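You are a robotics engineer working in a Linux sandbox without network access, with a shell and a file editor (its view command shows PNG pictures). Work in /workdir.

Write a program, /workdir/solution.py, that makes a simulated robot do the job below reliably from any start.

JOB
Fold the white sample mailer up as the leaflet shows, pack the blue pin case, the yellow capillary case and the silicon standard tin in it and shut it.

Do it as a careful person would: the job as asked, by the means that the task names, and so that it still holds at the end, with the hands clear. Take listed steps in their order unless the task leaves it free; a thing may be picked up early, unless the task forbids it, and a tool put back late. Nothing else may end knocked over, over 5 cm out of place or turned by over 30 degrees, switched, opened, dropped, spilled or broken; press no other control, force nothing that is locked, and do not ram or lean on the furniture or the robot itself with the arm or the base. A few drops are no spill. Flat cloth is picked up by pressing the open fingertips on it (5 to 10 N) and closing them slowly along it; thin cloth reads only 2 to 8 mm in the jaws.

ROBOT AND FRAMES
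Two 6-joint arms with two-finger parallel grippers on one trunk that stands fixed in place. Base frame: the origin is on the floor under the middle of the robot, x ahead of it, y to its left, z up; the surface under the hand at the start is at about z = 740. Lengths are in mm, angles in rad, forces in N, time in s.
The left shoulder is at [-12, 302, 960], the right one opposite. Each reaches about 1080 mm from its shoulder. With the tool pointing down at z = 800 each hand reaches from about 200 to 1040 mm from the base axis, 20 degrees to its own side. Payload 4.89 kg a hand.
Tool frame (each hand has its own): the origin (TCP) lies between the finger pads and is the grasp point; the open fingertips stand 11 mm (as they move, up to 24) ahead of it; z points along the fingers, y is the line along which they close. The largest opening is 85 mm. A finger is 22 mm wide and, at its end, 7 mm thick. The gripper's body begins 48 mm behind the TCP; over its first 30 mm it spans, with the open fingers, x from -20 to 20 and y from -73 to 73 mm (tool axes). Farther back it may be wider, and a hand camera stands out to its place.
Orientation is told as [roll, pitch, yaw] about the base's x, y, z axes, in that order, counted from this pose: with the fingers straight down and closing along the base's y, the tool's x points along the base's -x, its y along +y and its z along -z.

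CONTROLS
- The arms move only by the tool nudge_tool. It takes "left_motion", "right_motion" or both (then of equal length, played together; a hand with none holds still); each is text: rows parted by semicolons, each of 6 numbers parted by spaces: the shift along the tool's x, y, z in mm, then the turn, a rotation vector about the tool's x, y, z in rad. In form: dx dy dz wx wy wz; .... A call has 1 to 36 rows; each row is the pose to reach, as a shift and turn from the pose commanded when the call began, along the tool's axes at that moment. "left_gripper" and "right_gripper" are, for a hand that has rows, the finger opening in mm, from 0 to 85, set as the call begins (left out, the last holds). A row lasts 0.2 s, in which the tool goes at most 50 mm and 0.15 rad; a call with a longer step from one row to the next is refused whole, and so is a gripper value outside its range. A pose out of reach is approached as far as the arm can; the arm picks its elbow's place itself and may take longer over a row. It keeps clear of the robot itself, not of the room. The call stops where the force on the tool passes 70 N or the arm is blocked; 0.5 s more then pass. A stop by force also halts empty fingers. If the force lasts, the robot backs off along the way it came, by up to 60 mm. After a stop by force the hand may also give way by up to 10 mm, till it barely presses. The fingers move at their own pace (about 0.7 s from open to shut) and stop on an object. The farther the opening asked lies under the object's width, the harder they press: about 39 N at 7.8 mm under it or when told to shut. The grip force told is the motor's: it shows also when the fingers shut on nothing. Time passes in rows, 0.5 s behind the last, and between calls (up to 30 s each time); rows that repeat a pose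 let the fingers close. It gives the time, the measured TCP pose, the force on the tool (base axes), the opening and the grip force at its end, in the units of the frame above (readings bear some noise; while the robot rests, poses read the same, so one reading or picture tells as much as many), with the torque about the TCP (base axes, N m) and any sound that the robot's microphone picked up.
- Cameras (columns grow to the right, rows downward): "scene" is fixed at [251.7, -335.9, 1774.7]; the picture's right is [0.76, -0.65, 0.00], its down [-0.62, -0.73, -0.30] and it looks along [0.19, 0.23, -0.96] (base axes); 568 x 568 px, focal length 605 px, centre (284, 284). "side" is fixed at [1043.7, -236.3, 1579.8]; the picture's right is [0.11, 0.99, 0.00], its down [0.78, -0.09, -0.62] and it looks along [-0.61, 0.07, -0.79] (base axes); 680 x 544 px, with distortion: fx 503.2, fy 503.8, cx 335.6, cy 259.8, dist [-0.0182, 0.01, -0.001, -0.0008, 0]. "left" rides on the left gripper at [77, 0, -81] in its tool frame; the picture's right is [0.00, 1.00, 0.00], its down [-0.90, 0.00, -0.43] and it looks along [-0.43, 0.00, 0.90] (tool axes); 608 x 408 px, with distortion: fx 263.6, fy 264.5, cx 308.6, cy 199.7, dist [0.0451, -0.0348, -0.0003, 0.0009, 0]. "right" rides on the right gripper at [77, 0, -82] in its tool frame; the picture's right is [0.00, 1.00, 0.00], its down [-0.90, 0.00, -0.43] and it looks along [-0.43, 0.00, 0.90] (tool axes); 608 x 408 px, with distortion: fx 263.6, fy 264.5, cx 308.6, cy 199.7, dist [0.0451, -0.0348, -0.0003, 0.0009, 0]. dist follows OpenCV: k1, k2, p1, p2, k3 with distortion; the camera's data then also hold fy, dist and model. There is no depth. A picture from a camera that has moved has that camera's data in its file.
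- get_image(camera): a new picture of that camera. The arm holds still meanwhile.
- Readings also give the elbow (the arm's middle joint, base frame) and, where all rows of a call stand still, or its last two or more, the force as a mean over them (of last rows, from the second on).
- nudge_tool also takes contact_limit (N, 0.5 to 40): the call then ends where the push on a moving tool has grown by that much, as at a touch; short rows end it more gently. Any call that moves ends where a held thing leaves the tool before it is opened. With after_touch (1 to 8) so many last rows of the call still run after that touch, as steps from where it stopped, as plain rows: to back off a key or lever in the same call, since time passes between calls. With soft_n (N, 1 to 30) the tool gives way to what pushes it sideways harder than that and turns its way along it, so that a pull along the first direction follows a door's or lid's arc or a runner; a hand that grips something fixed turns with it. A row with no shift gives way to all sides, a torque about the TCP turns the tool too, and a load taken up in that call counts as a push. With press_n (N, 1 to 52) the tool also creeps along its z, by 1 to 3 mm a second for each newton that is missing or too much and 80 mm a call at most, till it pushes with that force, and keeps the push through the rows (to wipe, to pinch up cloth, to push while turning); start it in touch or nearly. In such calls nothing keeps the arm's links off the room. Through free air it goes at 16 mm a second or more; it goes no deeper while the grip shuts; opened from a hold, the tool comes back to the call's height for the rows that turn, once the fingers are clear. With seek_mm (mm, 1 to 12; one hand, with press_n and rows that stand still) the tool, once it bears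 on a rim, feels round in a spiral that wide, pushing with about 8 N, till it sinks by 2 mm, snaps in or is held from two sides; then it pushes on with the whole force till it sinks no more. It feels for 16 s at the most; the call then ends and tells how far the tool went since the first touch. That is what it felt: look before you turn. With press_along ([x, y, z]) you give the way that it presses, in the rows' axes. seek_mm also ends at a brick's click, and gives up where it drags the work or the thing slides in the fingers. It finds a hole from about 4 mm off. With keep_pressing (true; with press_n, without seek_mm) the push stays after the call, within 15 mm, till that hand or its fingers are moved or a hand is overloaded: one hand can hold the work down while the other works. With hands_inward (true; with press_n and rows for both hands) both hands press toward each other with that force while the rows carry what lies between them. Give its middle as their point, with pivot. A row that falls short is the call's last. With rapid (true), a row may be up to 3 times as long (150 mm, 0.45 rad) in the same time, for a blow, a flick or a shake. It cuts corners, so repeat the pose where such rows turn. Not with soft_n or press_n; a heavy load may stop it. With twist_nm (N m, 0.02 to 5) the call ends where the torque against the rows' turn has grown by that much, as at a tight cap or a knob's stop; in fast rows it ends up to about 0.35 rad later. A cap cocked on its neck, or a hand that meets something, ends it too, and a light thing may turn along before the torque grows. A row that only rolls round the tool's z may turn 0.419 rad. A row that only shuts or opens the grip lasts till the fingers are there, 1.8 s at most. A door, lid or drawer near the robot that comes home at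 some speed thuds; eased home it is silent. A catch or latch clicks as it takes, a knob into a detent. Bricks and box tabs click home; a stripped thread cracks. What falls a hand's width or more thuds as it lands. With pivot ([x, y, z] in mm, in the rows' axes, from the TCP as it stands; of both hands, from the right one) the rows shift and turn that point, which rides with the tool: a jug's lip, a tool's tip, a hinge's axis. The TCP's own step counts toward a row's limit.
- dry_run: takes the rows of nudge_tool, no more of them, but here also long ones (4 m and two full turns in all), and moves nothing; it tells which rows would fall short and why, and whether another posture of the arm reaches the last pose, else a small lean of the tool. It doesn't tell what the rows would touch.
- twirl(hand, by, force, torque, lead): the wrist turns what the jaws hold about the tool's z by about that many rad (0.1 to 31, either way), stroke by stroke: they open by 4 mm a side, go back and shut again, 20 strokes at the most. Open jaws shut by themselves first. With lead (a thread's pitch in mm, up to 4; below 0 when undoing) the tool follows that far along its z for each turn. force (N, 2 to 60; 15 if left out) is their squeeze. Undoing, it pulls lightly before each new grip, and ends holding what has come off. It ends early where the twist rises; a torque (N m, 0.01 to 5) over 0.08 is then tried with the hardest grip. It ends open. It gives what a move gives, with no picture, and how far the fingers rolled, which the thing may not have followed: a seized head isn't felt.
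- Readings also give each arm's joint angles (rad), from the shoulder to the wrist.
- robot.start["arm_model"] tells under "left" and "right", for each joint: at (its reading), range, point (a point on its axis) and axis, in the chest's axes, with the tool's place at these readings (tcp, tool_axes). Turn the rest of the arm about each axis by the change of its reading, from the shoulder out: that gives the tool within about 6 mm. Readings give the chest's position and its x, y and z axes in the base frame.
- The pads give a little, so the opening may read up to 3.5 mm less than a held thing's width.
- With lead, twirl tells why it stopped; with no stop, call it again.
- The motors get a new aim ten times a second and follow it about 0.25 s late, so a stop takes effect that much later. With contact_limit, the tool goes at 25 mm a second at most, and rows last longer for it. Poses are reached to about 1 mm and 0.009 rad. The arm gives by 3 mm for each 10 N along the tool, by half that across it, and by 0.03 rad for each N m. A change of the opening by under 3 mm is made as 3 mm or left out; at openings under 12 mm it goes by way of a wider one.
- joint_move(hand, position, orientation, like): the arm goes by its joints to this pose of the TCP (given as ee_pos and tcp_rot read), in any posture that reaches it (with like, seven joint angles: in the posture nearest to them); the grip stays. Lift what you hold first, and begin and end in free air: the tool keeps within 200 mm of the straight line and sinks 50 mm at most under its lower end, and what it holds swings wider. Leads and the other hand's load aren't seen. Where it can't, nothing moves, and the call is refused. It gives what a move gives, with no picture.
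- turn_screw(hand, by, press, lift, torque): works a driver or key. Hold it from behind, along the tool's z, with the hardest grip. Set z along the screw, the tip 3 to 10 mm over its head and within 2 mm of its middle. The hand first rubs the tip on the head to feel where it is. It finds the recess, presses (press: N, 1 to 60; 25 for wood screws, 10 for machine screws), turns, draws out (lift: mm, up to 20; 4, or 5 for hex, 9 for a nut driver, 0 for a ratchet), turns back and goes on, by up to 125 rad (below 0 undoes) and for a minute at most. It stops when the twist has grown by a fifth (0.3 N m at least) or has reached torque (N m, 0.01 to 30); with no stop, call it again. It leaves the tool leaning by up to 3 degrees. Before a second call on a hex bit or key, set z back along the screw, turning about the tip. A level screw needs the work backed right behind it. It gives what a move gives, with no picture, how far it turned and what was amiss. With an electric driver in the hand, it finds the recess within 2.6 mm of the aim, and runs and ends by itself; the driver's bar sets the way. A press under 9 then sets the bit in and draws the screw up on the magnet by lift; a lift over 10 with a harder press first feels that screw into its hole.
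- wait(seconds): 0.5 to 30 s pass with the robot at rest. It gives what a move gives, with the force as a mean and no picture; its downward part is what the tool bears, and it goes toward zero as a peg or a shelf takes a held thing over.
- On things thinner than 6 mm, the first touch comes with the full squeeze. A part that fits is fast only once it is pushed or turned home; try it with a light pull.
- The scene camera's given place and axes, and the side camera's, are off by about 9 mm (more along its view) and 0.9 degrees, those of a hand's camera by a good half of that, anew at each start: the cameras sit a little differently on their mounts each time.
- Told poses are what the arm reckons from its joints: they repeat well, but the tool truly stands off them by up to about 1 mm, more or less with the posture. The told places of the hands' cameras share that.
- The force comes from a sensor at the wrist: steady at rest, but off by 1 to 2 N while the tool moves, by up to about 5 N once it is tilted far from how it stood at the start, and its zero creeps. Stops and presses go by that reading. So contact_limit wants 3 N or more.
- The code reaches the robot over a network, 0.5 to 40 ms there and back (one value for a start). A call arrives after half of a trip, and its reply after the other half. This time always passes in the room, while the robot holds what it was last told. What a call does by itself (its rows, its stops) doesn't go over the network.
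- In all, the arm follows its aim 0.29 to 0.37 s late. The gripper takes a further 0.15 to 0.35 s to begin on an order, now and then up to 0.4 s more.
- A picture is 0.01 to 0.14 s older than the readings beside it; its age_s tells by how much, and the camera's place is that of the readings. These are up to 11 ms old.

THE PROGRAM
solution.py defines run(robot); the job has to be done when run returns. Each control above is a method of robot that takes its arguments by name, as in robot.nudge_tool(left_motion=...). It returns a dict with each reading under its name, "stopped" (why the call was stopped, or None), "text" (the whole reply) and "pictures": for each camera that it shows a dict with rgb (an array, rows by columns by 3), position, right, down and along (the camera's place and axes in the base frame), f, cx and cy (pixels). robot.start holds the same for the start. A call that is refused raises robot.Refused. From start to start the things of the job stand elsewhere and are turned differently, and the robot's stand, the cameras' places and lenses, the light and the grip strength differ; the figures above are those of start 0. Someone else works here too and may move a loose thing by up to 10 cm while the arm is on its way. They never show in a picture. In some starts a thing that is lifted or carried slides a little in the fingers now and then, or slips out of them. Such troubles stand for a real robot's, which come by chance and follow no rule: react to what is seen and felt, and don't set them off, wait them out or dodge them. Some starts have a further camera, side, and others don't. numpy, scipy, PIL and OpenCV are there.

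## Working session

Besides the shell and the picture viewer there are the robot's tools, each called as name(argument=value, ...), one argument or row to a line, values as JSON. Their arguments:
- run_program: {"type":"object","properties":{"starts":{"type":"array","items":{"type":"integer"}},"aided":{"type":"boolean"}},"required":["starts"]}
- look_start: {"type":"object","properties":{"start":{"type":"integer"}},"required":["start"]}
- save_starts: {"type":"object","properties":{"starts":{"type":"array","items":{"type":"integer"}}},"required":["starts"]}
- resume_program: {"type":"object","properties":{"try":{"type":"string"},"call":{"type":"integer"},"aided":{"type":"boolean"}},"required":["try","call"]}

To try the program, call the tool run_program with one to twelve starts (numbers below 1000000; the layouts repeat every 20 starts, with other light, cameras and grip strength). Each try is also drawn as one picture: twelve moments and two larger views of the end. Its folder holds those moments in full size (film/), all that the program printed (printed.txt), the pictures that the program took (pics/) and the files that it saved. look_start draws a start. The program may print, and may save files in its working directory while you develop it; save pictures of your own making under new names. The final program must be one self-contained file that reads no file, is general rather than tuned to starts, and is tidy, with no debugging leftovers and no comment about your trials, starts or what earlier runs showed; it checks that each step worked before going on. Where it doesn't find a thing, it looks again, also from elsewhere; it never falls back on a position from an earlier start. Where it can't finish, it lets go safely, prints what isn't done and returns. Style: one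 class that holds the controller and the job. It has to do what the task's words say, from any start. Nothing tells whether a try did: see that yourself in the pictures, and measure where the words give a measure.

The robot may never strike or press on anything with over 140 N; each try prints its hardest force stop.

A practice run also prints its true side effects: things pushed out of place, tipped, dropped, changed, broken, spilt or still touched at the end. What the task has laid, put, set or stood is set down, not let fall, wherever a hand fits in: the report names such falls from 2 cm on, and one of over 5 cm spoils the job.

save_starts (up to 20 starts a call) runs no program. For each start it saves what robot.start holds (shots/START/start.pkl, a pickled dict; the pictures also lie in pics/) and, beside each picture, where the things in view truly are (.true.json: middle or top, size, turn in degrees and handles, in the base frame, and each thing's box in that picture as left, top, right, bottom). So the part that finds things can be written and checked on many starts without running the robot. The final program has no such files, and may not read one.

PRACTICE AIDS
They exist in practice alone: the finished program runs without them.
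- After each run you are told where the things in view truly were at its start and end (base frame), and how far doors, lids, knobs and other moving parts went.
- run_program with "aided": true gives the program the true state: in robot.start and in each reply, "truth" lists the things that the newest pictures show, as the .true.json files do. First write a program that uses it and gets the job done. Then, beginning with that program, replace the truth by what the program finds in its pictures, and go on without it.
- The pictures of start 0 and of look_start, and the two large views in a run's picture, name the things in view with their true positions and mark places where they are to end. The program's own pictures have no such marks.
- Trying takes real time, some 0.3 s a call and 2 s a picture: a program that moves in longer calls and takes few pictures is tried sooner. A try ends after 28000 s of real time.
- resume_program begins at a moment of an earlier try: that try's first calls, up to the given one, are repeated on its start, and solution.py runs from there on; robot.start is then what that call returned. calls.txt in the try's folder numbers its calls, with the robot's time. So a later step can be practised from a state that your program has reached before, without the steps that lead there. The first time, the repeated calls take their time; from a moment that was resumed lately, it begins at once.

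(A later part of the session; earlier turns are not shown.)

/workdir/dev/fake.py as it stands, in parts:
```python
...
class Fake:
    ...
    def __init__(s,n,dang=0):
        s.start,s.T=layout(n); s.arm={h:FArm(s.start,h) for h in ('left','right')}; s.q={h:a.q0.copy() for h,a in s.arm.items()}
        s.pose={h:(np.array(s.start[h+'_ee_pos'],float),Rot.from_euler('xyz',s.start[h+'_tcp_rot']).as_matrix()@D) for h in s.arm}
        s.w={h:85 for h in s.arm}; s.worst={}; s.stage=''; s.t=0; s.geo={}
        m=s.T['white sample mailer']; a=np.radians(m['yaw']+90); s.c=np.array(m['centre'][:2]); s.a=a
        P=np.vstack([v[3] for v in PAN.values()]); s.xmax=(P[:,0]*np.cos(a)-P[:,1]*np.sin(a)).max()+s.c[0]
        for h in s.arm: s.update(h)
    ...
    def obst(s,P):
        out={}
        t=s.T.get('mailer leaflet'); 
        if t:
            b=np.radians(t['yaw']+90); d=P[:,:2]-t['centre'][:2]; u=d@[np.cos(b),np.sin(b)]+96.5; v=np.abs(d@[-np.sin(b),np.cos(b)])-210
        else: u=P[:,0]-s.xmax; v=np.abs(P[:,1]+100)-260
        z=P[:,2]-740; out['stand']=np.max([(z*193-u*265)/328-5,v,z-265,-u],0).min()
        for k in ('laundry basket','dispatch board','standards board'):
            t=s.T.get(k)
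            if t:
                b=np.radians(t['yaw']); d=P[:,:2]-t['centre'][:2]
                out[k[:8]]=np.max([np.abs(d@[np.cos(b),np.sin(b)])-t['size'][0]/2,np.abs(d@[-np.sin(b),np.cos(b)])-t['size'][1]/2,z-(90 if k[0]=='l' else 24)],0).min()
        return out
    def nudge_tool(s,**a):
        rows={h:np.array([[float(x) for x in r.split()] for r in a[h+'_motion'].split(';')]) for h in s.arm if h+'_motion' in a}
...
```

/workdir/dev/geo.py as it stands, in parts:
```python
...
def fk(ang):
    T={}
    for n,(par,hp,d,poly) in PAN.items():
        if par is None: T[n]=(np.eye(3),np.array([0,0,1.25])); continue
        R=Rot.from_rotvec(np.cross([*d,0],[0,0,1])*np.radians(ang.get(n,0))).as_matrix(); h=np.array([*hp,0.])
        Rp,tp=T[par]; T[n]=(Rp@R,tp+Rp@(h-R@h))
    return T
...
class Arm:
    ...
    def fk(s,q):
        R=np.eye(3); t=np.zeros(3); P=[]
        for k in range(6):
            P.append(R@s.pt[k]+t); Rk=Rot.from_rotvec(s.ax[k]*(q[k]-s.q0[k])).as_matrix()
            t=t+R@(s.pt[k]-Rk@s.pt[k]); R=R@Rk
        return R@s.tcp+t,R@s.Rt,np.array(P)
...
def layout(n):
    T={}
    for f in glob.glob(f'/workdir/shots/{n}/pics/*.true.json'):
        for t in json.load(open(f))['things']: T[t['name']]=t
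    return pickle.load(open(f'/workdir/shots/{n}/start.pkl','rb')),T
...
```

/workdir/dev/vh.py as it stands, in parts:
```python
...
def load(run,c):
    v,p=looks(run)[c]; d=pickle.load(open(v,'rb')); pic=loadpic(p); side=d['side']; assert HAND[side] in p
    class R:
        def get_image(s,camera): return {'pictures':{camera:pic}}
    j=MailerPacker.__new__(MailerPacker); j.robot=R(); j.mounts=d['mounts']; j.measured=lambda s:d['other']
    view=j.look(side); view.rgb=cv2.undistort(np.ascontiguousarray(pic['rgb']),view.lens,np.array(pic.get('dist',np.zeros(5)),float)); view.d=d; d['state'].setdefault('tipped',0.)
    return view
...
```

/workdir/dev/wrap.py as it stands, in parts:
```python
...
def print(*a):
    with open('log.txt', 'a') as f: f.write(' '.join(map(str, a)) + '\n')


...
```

View /workdir/pics/a.png

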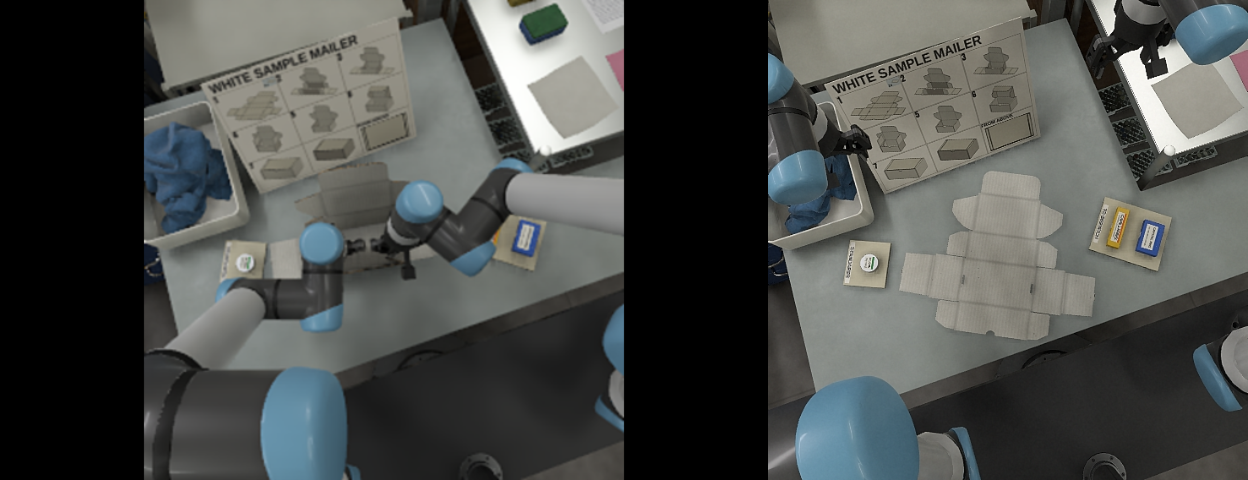

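```bash
cd /workdir; python3 - <<'E'
import cv2,json,numpy as np,glob
ims=[]
def proj(j,P):
    d=np.array(P,float)-j['position']; return np.array([j['cx']+j['f']*(d@j['right'])/(d@j['along']), j['cy']+j.get('fy',j['f'])*(d@j['down'])/(d@j['along'])])
for f in ['runs/061_start139/pics/000_scene']+[p[:-4] for p in sorted(glob.glob('runs/061_start139/pics/0*_right.png'))[1:7]]+[p[:-4] for p in glob.glob('runs/061_start139/pics/000_side.png')]:
    j=json.load(open(f+'.json')); im=cv2.imread(f+'.png'); u=proj(j,(490,-390,870)); 
    if not(0<u[0]<im.shape[1] and 0<u[1]<im.shape[0]): continue
    print(f[-9:],np.round(u),np.round(j['position']))
    c=cv2.getRectSubPix(im,(100,100),(float(round(u[0]))-.5,float(round(u[1]))-.5)); ims.append(cv2.resize(c,(300,300),interpolation=cv2.INTER_CUBIC))
cv2.imwrite('pics/a.png',np.hstack(ims[:4]))
E
```

```text
000_scene [484. 192.] [ 238.   95. 1786.]
003_right [171. 223.] [ 334. -230. 1135.]
/000_side [495.  31.] [ 138.  685. 1443.]
```

View /workdir/pics/a.png

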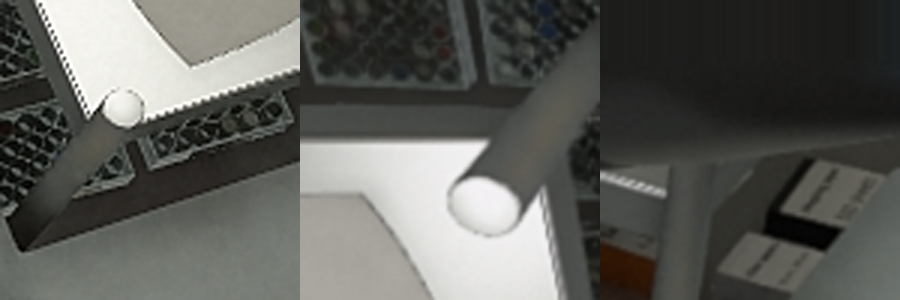

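```bash
cd /workdir; python3 - <<'E'
import json,numpy as np
def ray(f,u):
    j=json.load(open(f+'.json')); d=np.array(j['along'])+(u[0]-j['cx'])/j['f']*np.array(j['right'])+(u[1]-j['cy'])/j['f']*np.array(j['down']); return np.array(j['position']),d/np.linalg.norm(d)
R=[ray('runs/061_start139/pics/000_scene',(484-50+124/3,192-50+107/3)),ray('runs/061_start139/pics/003_right',(171-50+184/3,223-50+206/3))]
A=sum(np.eye(3)-np.outer(d,d) for p,d in R); b=sum((np.eye(3)-np.outer(d,d))@p for p,d in R); P=np.linalg.solve(A,b); print(P,[np.linalg.norm(np.cross(P-p,d)) for p,d in R])
import sys; sys.path.insert(0,'dev')
from geo import layout
for n in range(20):
    T=layout(n)[1]; print(n,[ (k[:4],T[k]['centre'][:2]) for k in ('lint-free cloth','laundry basket','blue pin case','yellow capillary case') if k in T])
E
```

```text
[ 526.72857471 -391.75303703  856.0801363 ] [np.float64(1.2248951293448407), np.float64(1.224895129344913)]
0 [('lint', [667.0, -698.0]), ('blue', [404.0, -446.0]), ('yell', [462.0, -501.0])]
1 [('blue', [477.0, -455.0]), ('yell', [422.0, -397.0])]
2 [('blue', [587.0, -496.0]), ('yell', [532.0, -437.0])]
3 [('lint', [616.0, -648.0]), ('blue', [504.0, -357.0]), ('yell', [580.0, -383.0])]
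4 [('lint', [616.0, -598.0]), ('blue', [342.0, -365.0]), ('yell', [412.0, -327.0])]
5 [('blue', [529.0, -408.0]), ('yell', [451.0, -424.0])]
6 [('lint', [616.0, -548.0]), ('blue', [578.0, -279.0]), ('yell', [500.0, -263.0])]
7 [('blue', [550.0, -373.0]), ('yell', [509.0, -442.0])]
8 [('lint', [617.0, -598.0]), ('blue', [431.0, -333.0]), ('yell', [359.0, -368.0])]
9 [('laun', [855.0, 330.0]), ('blue', [473.0, -436.0]), ('yell', [513.0, -367.0])]
10 [('laun', [805.0, 380.0]), ('blue', [552.0, -273.0]), ('yell', [473.0, -287.0])]
11 [('lint', [616.0, -548.0]), ('blue', [336.0, -324.0]), ('yell', [415.0, -335.0])]
12 [('lint', [716.0, -548.0]), ('blue', [616.0, -293.0]), ('yell', [536.0, -290.0])]
13 [('lint', [617.0, -598.0]), ('laun', [755.0, 330.0]), ('blue', [484.0, -327.0]), ('yell', [557.0, -295.0])]
14 [('blue', [658.0, -265.0]), ('yell', [583.0, -292.0])]
15 [('lint', [616.0, -548.0]), ('laun', [755.0, 380.0]), ('blue', [597.0, -270.0]), ('yell', [518.0, -283.0])]
16 [('lint', [617.0, -548.0]), ('blue', [416.0, -244.0]), ('yell', [431.0, -322.0])]
17 [('lint', [666.0, -548.0]), ('laun', [805.0, 380.0]), ('blue', [441.0, -288.0]), ('yell', [416.0, -364.0])]
18 [('laun', [805.0, 230.0]), ('blue', [422.0, -461.0]), ('yell', [468.0, -526.0])]
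19 [('lint', [616.0, -498.0]), ('blue', [350.0, -300.0]), ('yell', [399.0, -236.0])]
```

```bash
cd /workdir; python3 - <<'E'
import cv2,json,numpy as np,glob
def proj(j,P):
    d=np.array(P,float)-j['position']; return np.array([j['cx']+j['f']*(d@j['right'])/(d@j['along']), j['cy']+j.get('fy',j['f'])*(d@j['down'])/(d@j['along'])]),d@j['along']
sel=[];seen=[]
for run,cl in (('061_start139',(616,-498)),('061_start132',(716,-548)),('061_start135',(616,-548))):
  for p in sorted(glob.glob(f'runs/{run}/pics/*_right.png'))[1:]:
    j=json.load(open(p[:-4]+'.json')); u,z=proj(j,(cl[0]-110,cl[1]+122,890)); rel=np.array(j['position'])-[*cl,0]
    if z>50 and 50<u[0]<558 and 50<u[1]<358 and all(np.linalg.norm(rel-s)>110 for s in seen):
        seen.append(rel); sel.append((p,cl,np.round(u)))
ims=[]
for p,cl,u in sel[:5]:
    print(p,cl,u); c=cv2.getRectSubPix(cv2.imread(p),(100,100),(u[0]-.5,u[1]-.5)); ims.append(cv2.resize(c,(200,200),interpolation=cv2.INTER_CUBIC))
cv2.imwrite('pics/a.png',np.hstack(ims))
E
```

```text
runs/061_start139/pics/003_right.png (616, -498) [178. 244.]
runs/061_start139/pics/098_right.png (616, -498) [125. 293.]
```

View /workdir/pics/a.png

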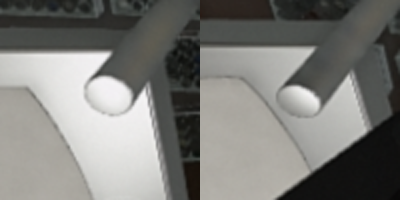

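```bash
cd /workdir; python3 - <<'E'
import json,numpy as np
def ray(f,u):
    j=json.load(open(f+'.json')); d=np.array(j['along'])+(u[0]-j['cx'])/j['f']*np.array(j['right'])+(u[1]-j['cy'])/j['f']*np.array(j['down']); return np.array(j['position']),d/np.linalg.norm(d)
R=[ray('runs/061_start139/pics/098_right',(124.5,293.5)),ray('runs/061_start139/pics/003_right',(182,241.5))]
for RR in (R,R+[ray('runs/061_start139/pics/000_scene',(475.3,177.7))]):
    A=sum(np.eye(3)-np.outer(d,d) for p,d in RR); b=sum((np.eye(3)-np.outer(d,d))@p for p,d in RR); P=np.linalg.solve(A,b); print(P,[round(np.linalg.norm(np.cross(P-p,d)),1) for p,d in RR],[p for p,d in RR])
import sys; sys.path.insert(0,'dev')
from geo import *
s=layout(19)[0]; a=Arm(s,'right'); p,R,P=a.fk(a.q0); print(np.round(P),np.round(a.ax,2),np.round(p))
E
```

```text
[ 490.85303208 -361.72210414  906.85724571] [np.float64(0.4), np.float64(0.4)] [array([ 258.3, -147.8, 1135.7]), array([ 333.5, -230.1, 1135.1])]
[ 516.32471789 -382.16281502  878.49695365] [np.float64(4.6), np.float64(5.2), np.float64(3.5)] [array([ 258.3, -147.8, 1135.7]), array([ 333.5, -230.1, 1135.1]), array([ 237.7,   94.8, 1786.3])]
[[  60. -420.  960.]
 [  55. -282.  960.]
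 [  84. -412. 1384.]
 [ 462. -399. 1283.]
 [ 458. -272. 1283.]
 [ 558. -268. 1183.]] [[ 0.    0.    1.  ]
 [-0.04  1.    0.  ]
 [-0.04  1.    0.  ]
 [ 0.04 -1.    0.  ]
 [-1.   -0.04  0.  ]
 [-0.    0.   -1.  ]] [ 557. -268. 1041.]
```

```bash
cd /workdir; python3 - <<'E'
s=open('dev/fake.py').read()
s=s.replace("""        return out
    def nudge_tool""","""        cl=s.cloth
        out['post']=np.hypot(np.maximum(np.hypot(P[:,0]-cl[0]+111,P[:,1]-cl[1]-126)-12,0),np.maximum(P[:,2]-908,0)).min()
        out['shelf']=np.linalg.norm(np.maximum(np.c_[cl[0]-120-P[:,0],P[:,1]-cl[1]-135,P[:,2]-852],0),axis=1).min()
        return out
    def nudge_tool""")
s=s.replace("s.w={h:85 for h in s.arm};","s.cloth={1:(667,-648),5:(717,-648),7:(617,-698),9:(717,-598),10:(666,-548),14:(716,-548),18:(666,-698),2:(717,-698)}.get(n) or s.T['lint-free cloth']['centre'][:2]; s.w={h:85 for h in s.arm};")
s=s.replace("LIM={","LIM={'post':25,'shelf':25,")
open('dev/fake.py','w').write(s)
E
timeout 580 python3 dev/fake2.py 2>&1 | python3 -c "
import sys,re
for l in sys.stdin:
    h=l.split('] ')[0]; print(h+']',[x.strip() for x in l[len(h)+1:].split('|') if 'post' in x or 'shelf' in x])"
```

```text
0(463 -155 -32) t=613 slide[440   0   0] []
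1(427 -56 11) t=608 slide[440   0   0] ['pack blue post 24 r@409', 'pack blue shelf 23 r@409']
2(476 -45 16) t=611 slide[430   0   0] ['pack blue post 3 r@409', 'pack blue shelf 2 r@409']
3(375 -70 1) t=608 slide[440   0   0] []
4(388 11 -8) t=606 slide[440   0   0] []
5(476 -92 0) t=609 slide[440   0   0] []
6(375 -4 4) t=608 slide[410  10  -3] ['pack blue shelf 22 r@408']
7(360 -43 14) t=607 slide[400 -30   6] []
8(379 -33 -7) t=607 slide[440   0   0] []
9(478 29 7) t=606 slide[440   0   0] []
10(415 96 17) t=609 slide[430  20   0] []
11(372 21 4) t=608 slide[440   0   0] ['ears -1 post 23 rarm@166']
12(466 17 0) t=609 slide[440  20   0] ['pack blue post 7 r@412', 'pack blue shelf 9 r@409']
13(406 83 -50) t=612 slide[440 -10   0] []
14(479 -8 2) t=608 slide[440   0   0] []
15(376 8 32) t=611 slide[440  20   0] ['ears -1 post 21 rarm@169']
16(403 65 18) t=609 slide[420 -10   0] []
17(441 76 -23) t=608 slide[440  10   0] []
18(441 -66 -29) t=614 slide[440   0   0] []
19(366 82 -27) t=607 slide[440  70   0] ['ears -1 post 13 rarm@169']
```

```bash
cd /workdir; ls; ls src dev; wc -l src/*.py; cat src/a_model.py
```

```text
dev
pics
runs
shots
solution.py
src
start0
dev:
base.py
brief.sh
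build.py
core.py
data.py
devrun.py
elbow.py
fake.py
fake2.py
geo.py
itemfalse.py
itemset.pkl
itemset.py
itemshow.py
itemtest.py
lg.sh
mk.sh
opt.py
room.py
sheet.py
smoke.py
src_044
src_052
src_056
steps.py
t1.py
t2.py
t3.py
t4.py
t5.py
tools.py
vh.py
vision.py
vt.py
wrap.py

src:
a_model.py
b_vision.py
c_job.py
  214 src/a_model.py
  269 src/b_vision.py
  752 src/c_job.py
 1235 total
"""Folds the sample mailer up, packs the two cases and the tin in it and shuts it.

One hand holds the mailer while the other bends a crease well past its angle, so that it springs back to about square.
The hands' cameras, calibrated on the flat blank, fit a jointed model of the mailer to its edges before and after each step.
Places on the mailer are given in its own frame: origin on the table under the base's middle, x toward the lid, y to the left.
Lengths are in mm and angles in degrees; side is 1 for left and -1 for right.
"""
import re
from contextlib import suppress
from functools import partial
from itertools import product
from types import SimpleNamespace

import cv2
import numpy as np
from scipy.ndimage import distance_transform_edt, maximum_filter
from scipy.optimize import least_squares
from scipy.spatial.transform import Rotation

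HAND = {1: 'left', -1: 'right'}
DOWN = np.diag([-1.0, 1.0, -1.0])
UP = np.array([0.0, 0.0, 1.0])
TABLE = 740.0
CARD = 2.5
POSE = ['x', 'y', 'heading']
WORKING_PLACE = np.array([440.0, 0.0, 0.0])
LEAST_EAR = 62
THICK = 16.0
ITEM_TOP = TABLE + 1.5 * THICK


class Trouble(Exception):
    """A step went wrong and may be tried again."""


class Failure(Exception):
    """The job cannot go on."""


# ---------------------------------------------------------------- geometry

def unit(vector):
    return np.asarray(vector, float) / np.linalg.norm(vector)


def turn(axis, degrees):
    return cv2.Rodrigues(np.asarray(axis, float) * np.radians(degrees))[0]


def tool(yaw=0.0, back=0.0, left=0.0):
    """Tool axes: pointing down, turned by yaw, the wrist leaning toward +x by back and toward +y by left."""
    wrist = [np.tan(np.radians(back)), np.tan(np.radians(left)), 1.0]
    return Rotation.align_vectors([unit(wrist)], [UP])[0].as_matrix() @ turn(UP, yaw) @ DOWN


def tip(opening=0.0):
    """Where the middle of the fingertips is, in tool axes."""
    return UP * np.interp(opening, [0, 15, 30, 45, 60, 72, 85], [24.3, 24.5, 23.9, 22.2, 19.0, 16.0, 11.2])


def foremost(axes, direction):
    """The point of the tool that lies on a face which the shut fingertips push in a direction."""
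    way = axes.T @ unit(direction)
    return tip() + way * (11 * abs(way[0]) + 7 * abs(way[1]))


def between(start, poses, step):
    """The rows that lead from a pose through others, no longer than step each."""
    rows = []
    for (place, axes), (end, end_axes) in zip([start] + poses, poses):
        spin = Rotation.from_matrix(axes.T @ end_axes).as_rotvec()
        count = max(1, int(np.ceil(max(np.linalg.norm(end - place) / step, np.linalg.norm(spin) / 0.14))))
        rows += [(place + (end - place) * share, axes @ Rotation.from_rotvec(spin * share).as_matrix())
                 for share in np.arange(1, count + 1) / count]
    return rows


def motion_text(start, rows):
    place, axes = start
    return '; '.join(' '.join(f'{value:.4f}' for value in (*(end - place) @ axes, *Rotation.from_matrix(axes.T @ end_axes).as_rotvec()))
                     for end, end_axes in rows)


def swing(crease, flat, toward, radius, angle):
    """A point on the outer face of a flap folded by angle, and the direction in which it goes on folding."""
    cos, sin = np.cos(np.radians(angle)), np.sin(np.radians(angle))
    flat, toward = np.asarray(flat, float), np.asarray(toward, float)
    onward = cos * toward - sin * flat
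    return crease + radius * (cos * flat + sin * toward) - CARD / 2 * onward, onward


def lid_frame(angle):
    """The lid's crease, the direction in which the lid runs from it and the direction in which it shuts."""
    cos, sin = np.cos(np.radians(angle)), np.sin(np.radians(angle))
    return np.array([52.7, 0, 69.25]), np.array([-sin, 0, cos]), np.array([-cos, 0, -sin])


def on_tuck(lid, tuck, radius):
    crease, along, _ = lid_frame(lid)
    return crease + 99.5 * along + radius * lid_frame(lid + tuck)[1]


def borders(outline):
    """The sides of a convex outline: their starts, their ends and their outward normals."""
    starts = np.array(outline, float)
    ends = np.roll(starts, -1, axis=0)
    out = (ends - starts)[:, ::-1] * [1, -1] / np.linalg.norm(ends - starts, axis=1, keepdims=True)
    return starts, ends, out * np.sign(out[0] @ (starts[0] - starts.mean(0)))


def dots(outline, spacing=4.0):
    """Points all along an outline, and the outward normal at each."""
    rows = []
    for start, end, out in zip(*borders(outline)):
        count = max(1, round(np.linalg.norm(end - start) / spacing))
        rows += [(*(start + (end - start) * (k + 0.5) / count), 0, *out, 0) for k in range(count)]
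    return np.hsplit(np.array(rows), 2)


def within(outline, points, margin=0.0):
    starts, _, out = borders(outline)
    return (points[..., :2] @ out.T - (starts * out).sum(1)).max(-1) < margin


def rectangle(length, width):
    return [(x * length / 2, y * width / 2) for x, y in ((-1, -1), (1, -1), (1, 1), (-1, 1))]


# ---------------------------------------------------------------- the things of the job

def blank():
    """The mailer's panels as they lie flat: parent, direction away from the crease, and outline from the crease on."""
    panels = {
        'base': (None, None, rectangle(103, 176)),
        'front': ('base', (-1, 0), [(-51.5, -85), (-51.5, 85), (-119.5, 85), (-119.5, -85)]),
        'back': ('base', (1, 0), [(51.5, -85), (51.5, 85), (119.5, 85), (119.5, -85)]),
        'lid': ('back', (1, 0), [(119.5, -77), (119.5, 77), (219, 77), (219, -77)]),
        'tuck': ('lid', (1, 0), [(219, -72.5), (219, 72.5), (262, 72.5), (275, 66), (280, 53),
                                 (280, -53), (275, -66), (262, -72.5)])}
    ear = [(116.5, 84.7), (54.5, 84.7), (54.5, 128), (58, 132.3), (100.5, 132.3), (116.5, 105.7)]
    for side, name in HAND.items():
        for part, parent, outline in (
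                ('back ear', 'back', ear),
                ('front ear', 'front', [(-x, y) for x, y in ear]),
                ('wing', 'lid', [(213, 77), (122, 77), (125.3, 92), (134, 106.5), (149, 124), (165, 136), (193, 136)]),
                ('wall', 'base', [(-53, 88), (53, 88), (53, 156), (-53, 156)]),
                ('ridge', f'{name} wall', [(-49, 156), (49, 156), (49, 163), (-49, 163)]),
                ('liner', f'{name} ridge', [(-48, 163), (48, 163), (45.5, 229), (-45.5, 229)])):
            panels[f'{name} {part}'] = (parent, (0, side), [(x, side * y) for x, y in outline])
    return panels


PANELS = blank()
NAMES = list(PANELS)
CUT, SLOT = -1, -2


def mailer_edges():
    """Points on the mailer's edges: their panel, place, outward normal and kind (CUT, SLOT or the crease they lie on)."""
    rows = [(0, x, side * 81.7, CARD / 2, 0, 1, 0, SLOT) for side in HAND for x in np.linspace(-9, 9, 7)]
    for index, (name, (parent, _, outline)) in enumerate(PANELS.items()):
        points, out = dots(outline)
        kind = np.full(len(points), CUT)
        for other, (its_parent, _, its_outline) in PANELS.items():
            if name == its_parent or other == parent:
                kind[within(its_outline, points, 0.4)] = index if other == parent else NAMES.index(other)
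        notch = (name == 'front') & (kind == CUT) & (np.abs(points[:, 1]) < 13)
        rows += list(np.column_stack([np.full(len(points), index), points, out, kind])[~notch])
    table = np.array(rows)
    return SimpleNamespace(panel=table[:, 0].astype(int), point=table[:, 1:4], out=table[:, 4:7], kind=table[:, 7].astype(int))


EDGES = mailer_edges()


def shapes(crease):
    """The angles that a crease may have. A side wall may also be curled, and the mailer may rest tipped on its back wall."""
    *side, kind = crease.split()
    if kind == 'back':
        return [{'back': angle, 'tipped': 0.0} for angle in np.arange(0, 100, 1.5)]
    if kind == 'tipped':
        return [{'back': angle, 'tipped': angle} for angle in np.arange(6, 50, 3.0)]
    if kind == 'wall':
        curls = [{f'{side[0]} ridge': ridge, f'{side[0]} liner': liner} for ridge, liner in ((0, 0), (55, 0), (55, 45), (92, 88))]
        return [{crease: angle, **curl} for curl in curls for angle in np.arange(0, 91, 3.0)]
    low, high, step = {'front': (0, 100, 3), 'lid': (-45, 92, 2)}.get(kind, (-15, 125, 3))
    return [{crease: angle} for angle in np.arange(low, high, float(step))]


def frames(state):
    """The rotations and shifts that take the panels from the flat blank to their places in the room."""
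    spin, pitch, crease = turn(UP, state['heading']), turn((0, 1, 0), state['tipped']), np.array([51.5, 0, 0])
    placed = {'base': (spin @ pitch, [state['x'], state['y'], TABLE + CARD / 2] + spin @ (crease - pitch @ crease))}
    for name in NAMES[1:]:
        parent, (dx, dy), outline = PANELS[name]
        fold, crease = turn((dy, -dx, 0), state[name]), np.array([*outline[0], 0])
        spin, shift = placed[parent]
        placed[name] = spin @ fold, shift + spin @ (crease - fold @ crease)
    return [np.array(column) for column in zip(*placed.values())]


# The tint is what sets a thing's colour apart, from the logarithms of red, green and blue against white; patch is its area.
TIN = SimpleNamespace(name='silicon standard tin', width=42, round=True, patch=(25, 600),
                      outline=[(21 * np.cos(a), 21 * np.sin(a)) for a in np.arange(32) * np.pi / 16],
                      tint=lambda r, g, b: (g - r > 0.11) & (g - b > 0.05))
BLUE = SimpleNamespace(name='blue pin case', width=50, round=False, patch=(500, 8000), outline=rectangle(80, 50),
                       tint=lambda r, g, b: (b - r > 0.28) & (b - g > 0.17))
YELLOW = SimpleNamespace(name='yellow capillary case', width=30, round=False, patch=(400, 6000), outline=rectangle(100, 30),
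                         tint=lambda r, g, b: (r - b > 0.34) & (g - b > 0.27) & (g > -1.1))

# Where each thing is set down in the box, and how it is held: the tool's yaw and lean, how far off its middle and how deep.
BERTHS = [(BLUE, SimpleNamespace(middle=(2, 0, CARD), yaw=0, lean=0, ahead=10, depth=12)),
          (YELLOW, SimpleNamespace(middle=(0, 0, CARD + THICK), yaw=90, lean=0, ahead=0, depth=7)),
          (TIN, SimpleNamespace(middle=(21, 0, CARD + THICK), yaw=0, lean=-12, ahead=0, depth=10))]
```

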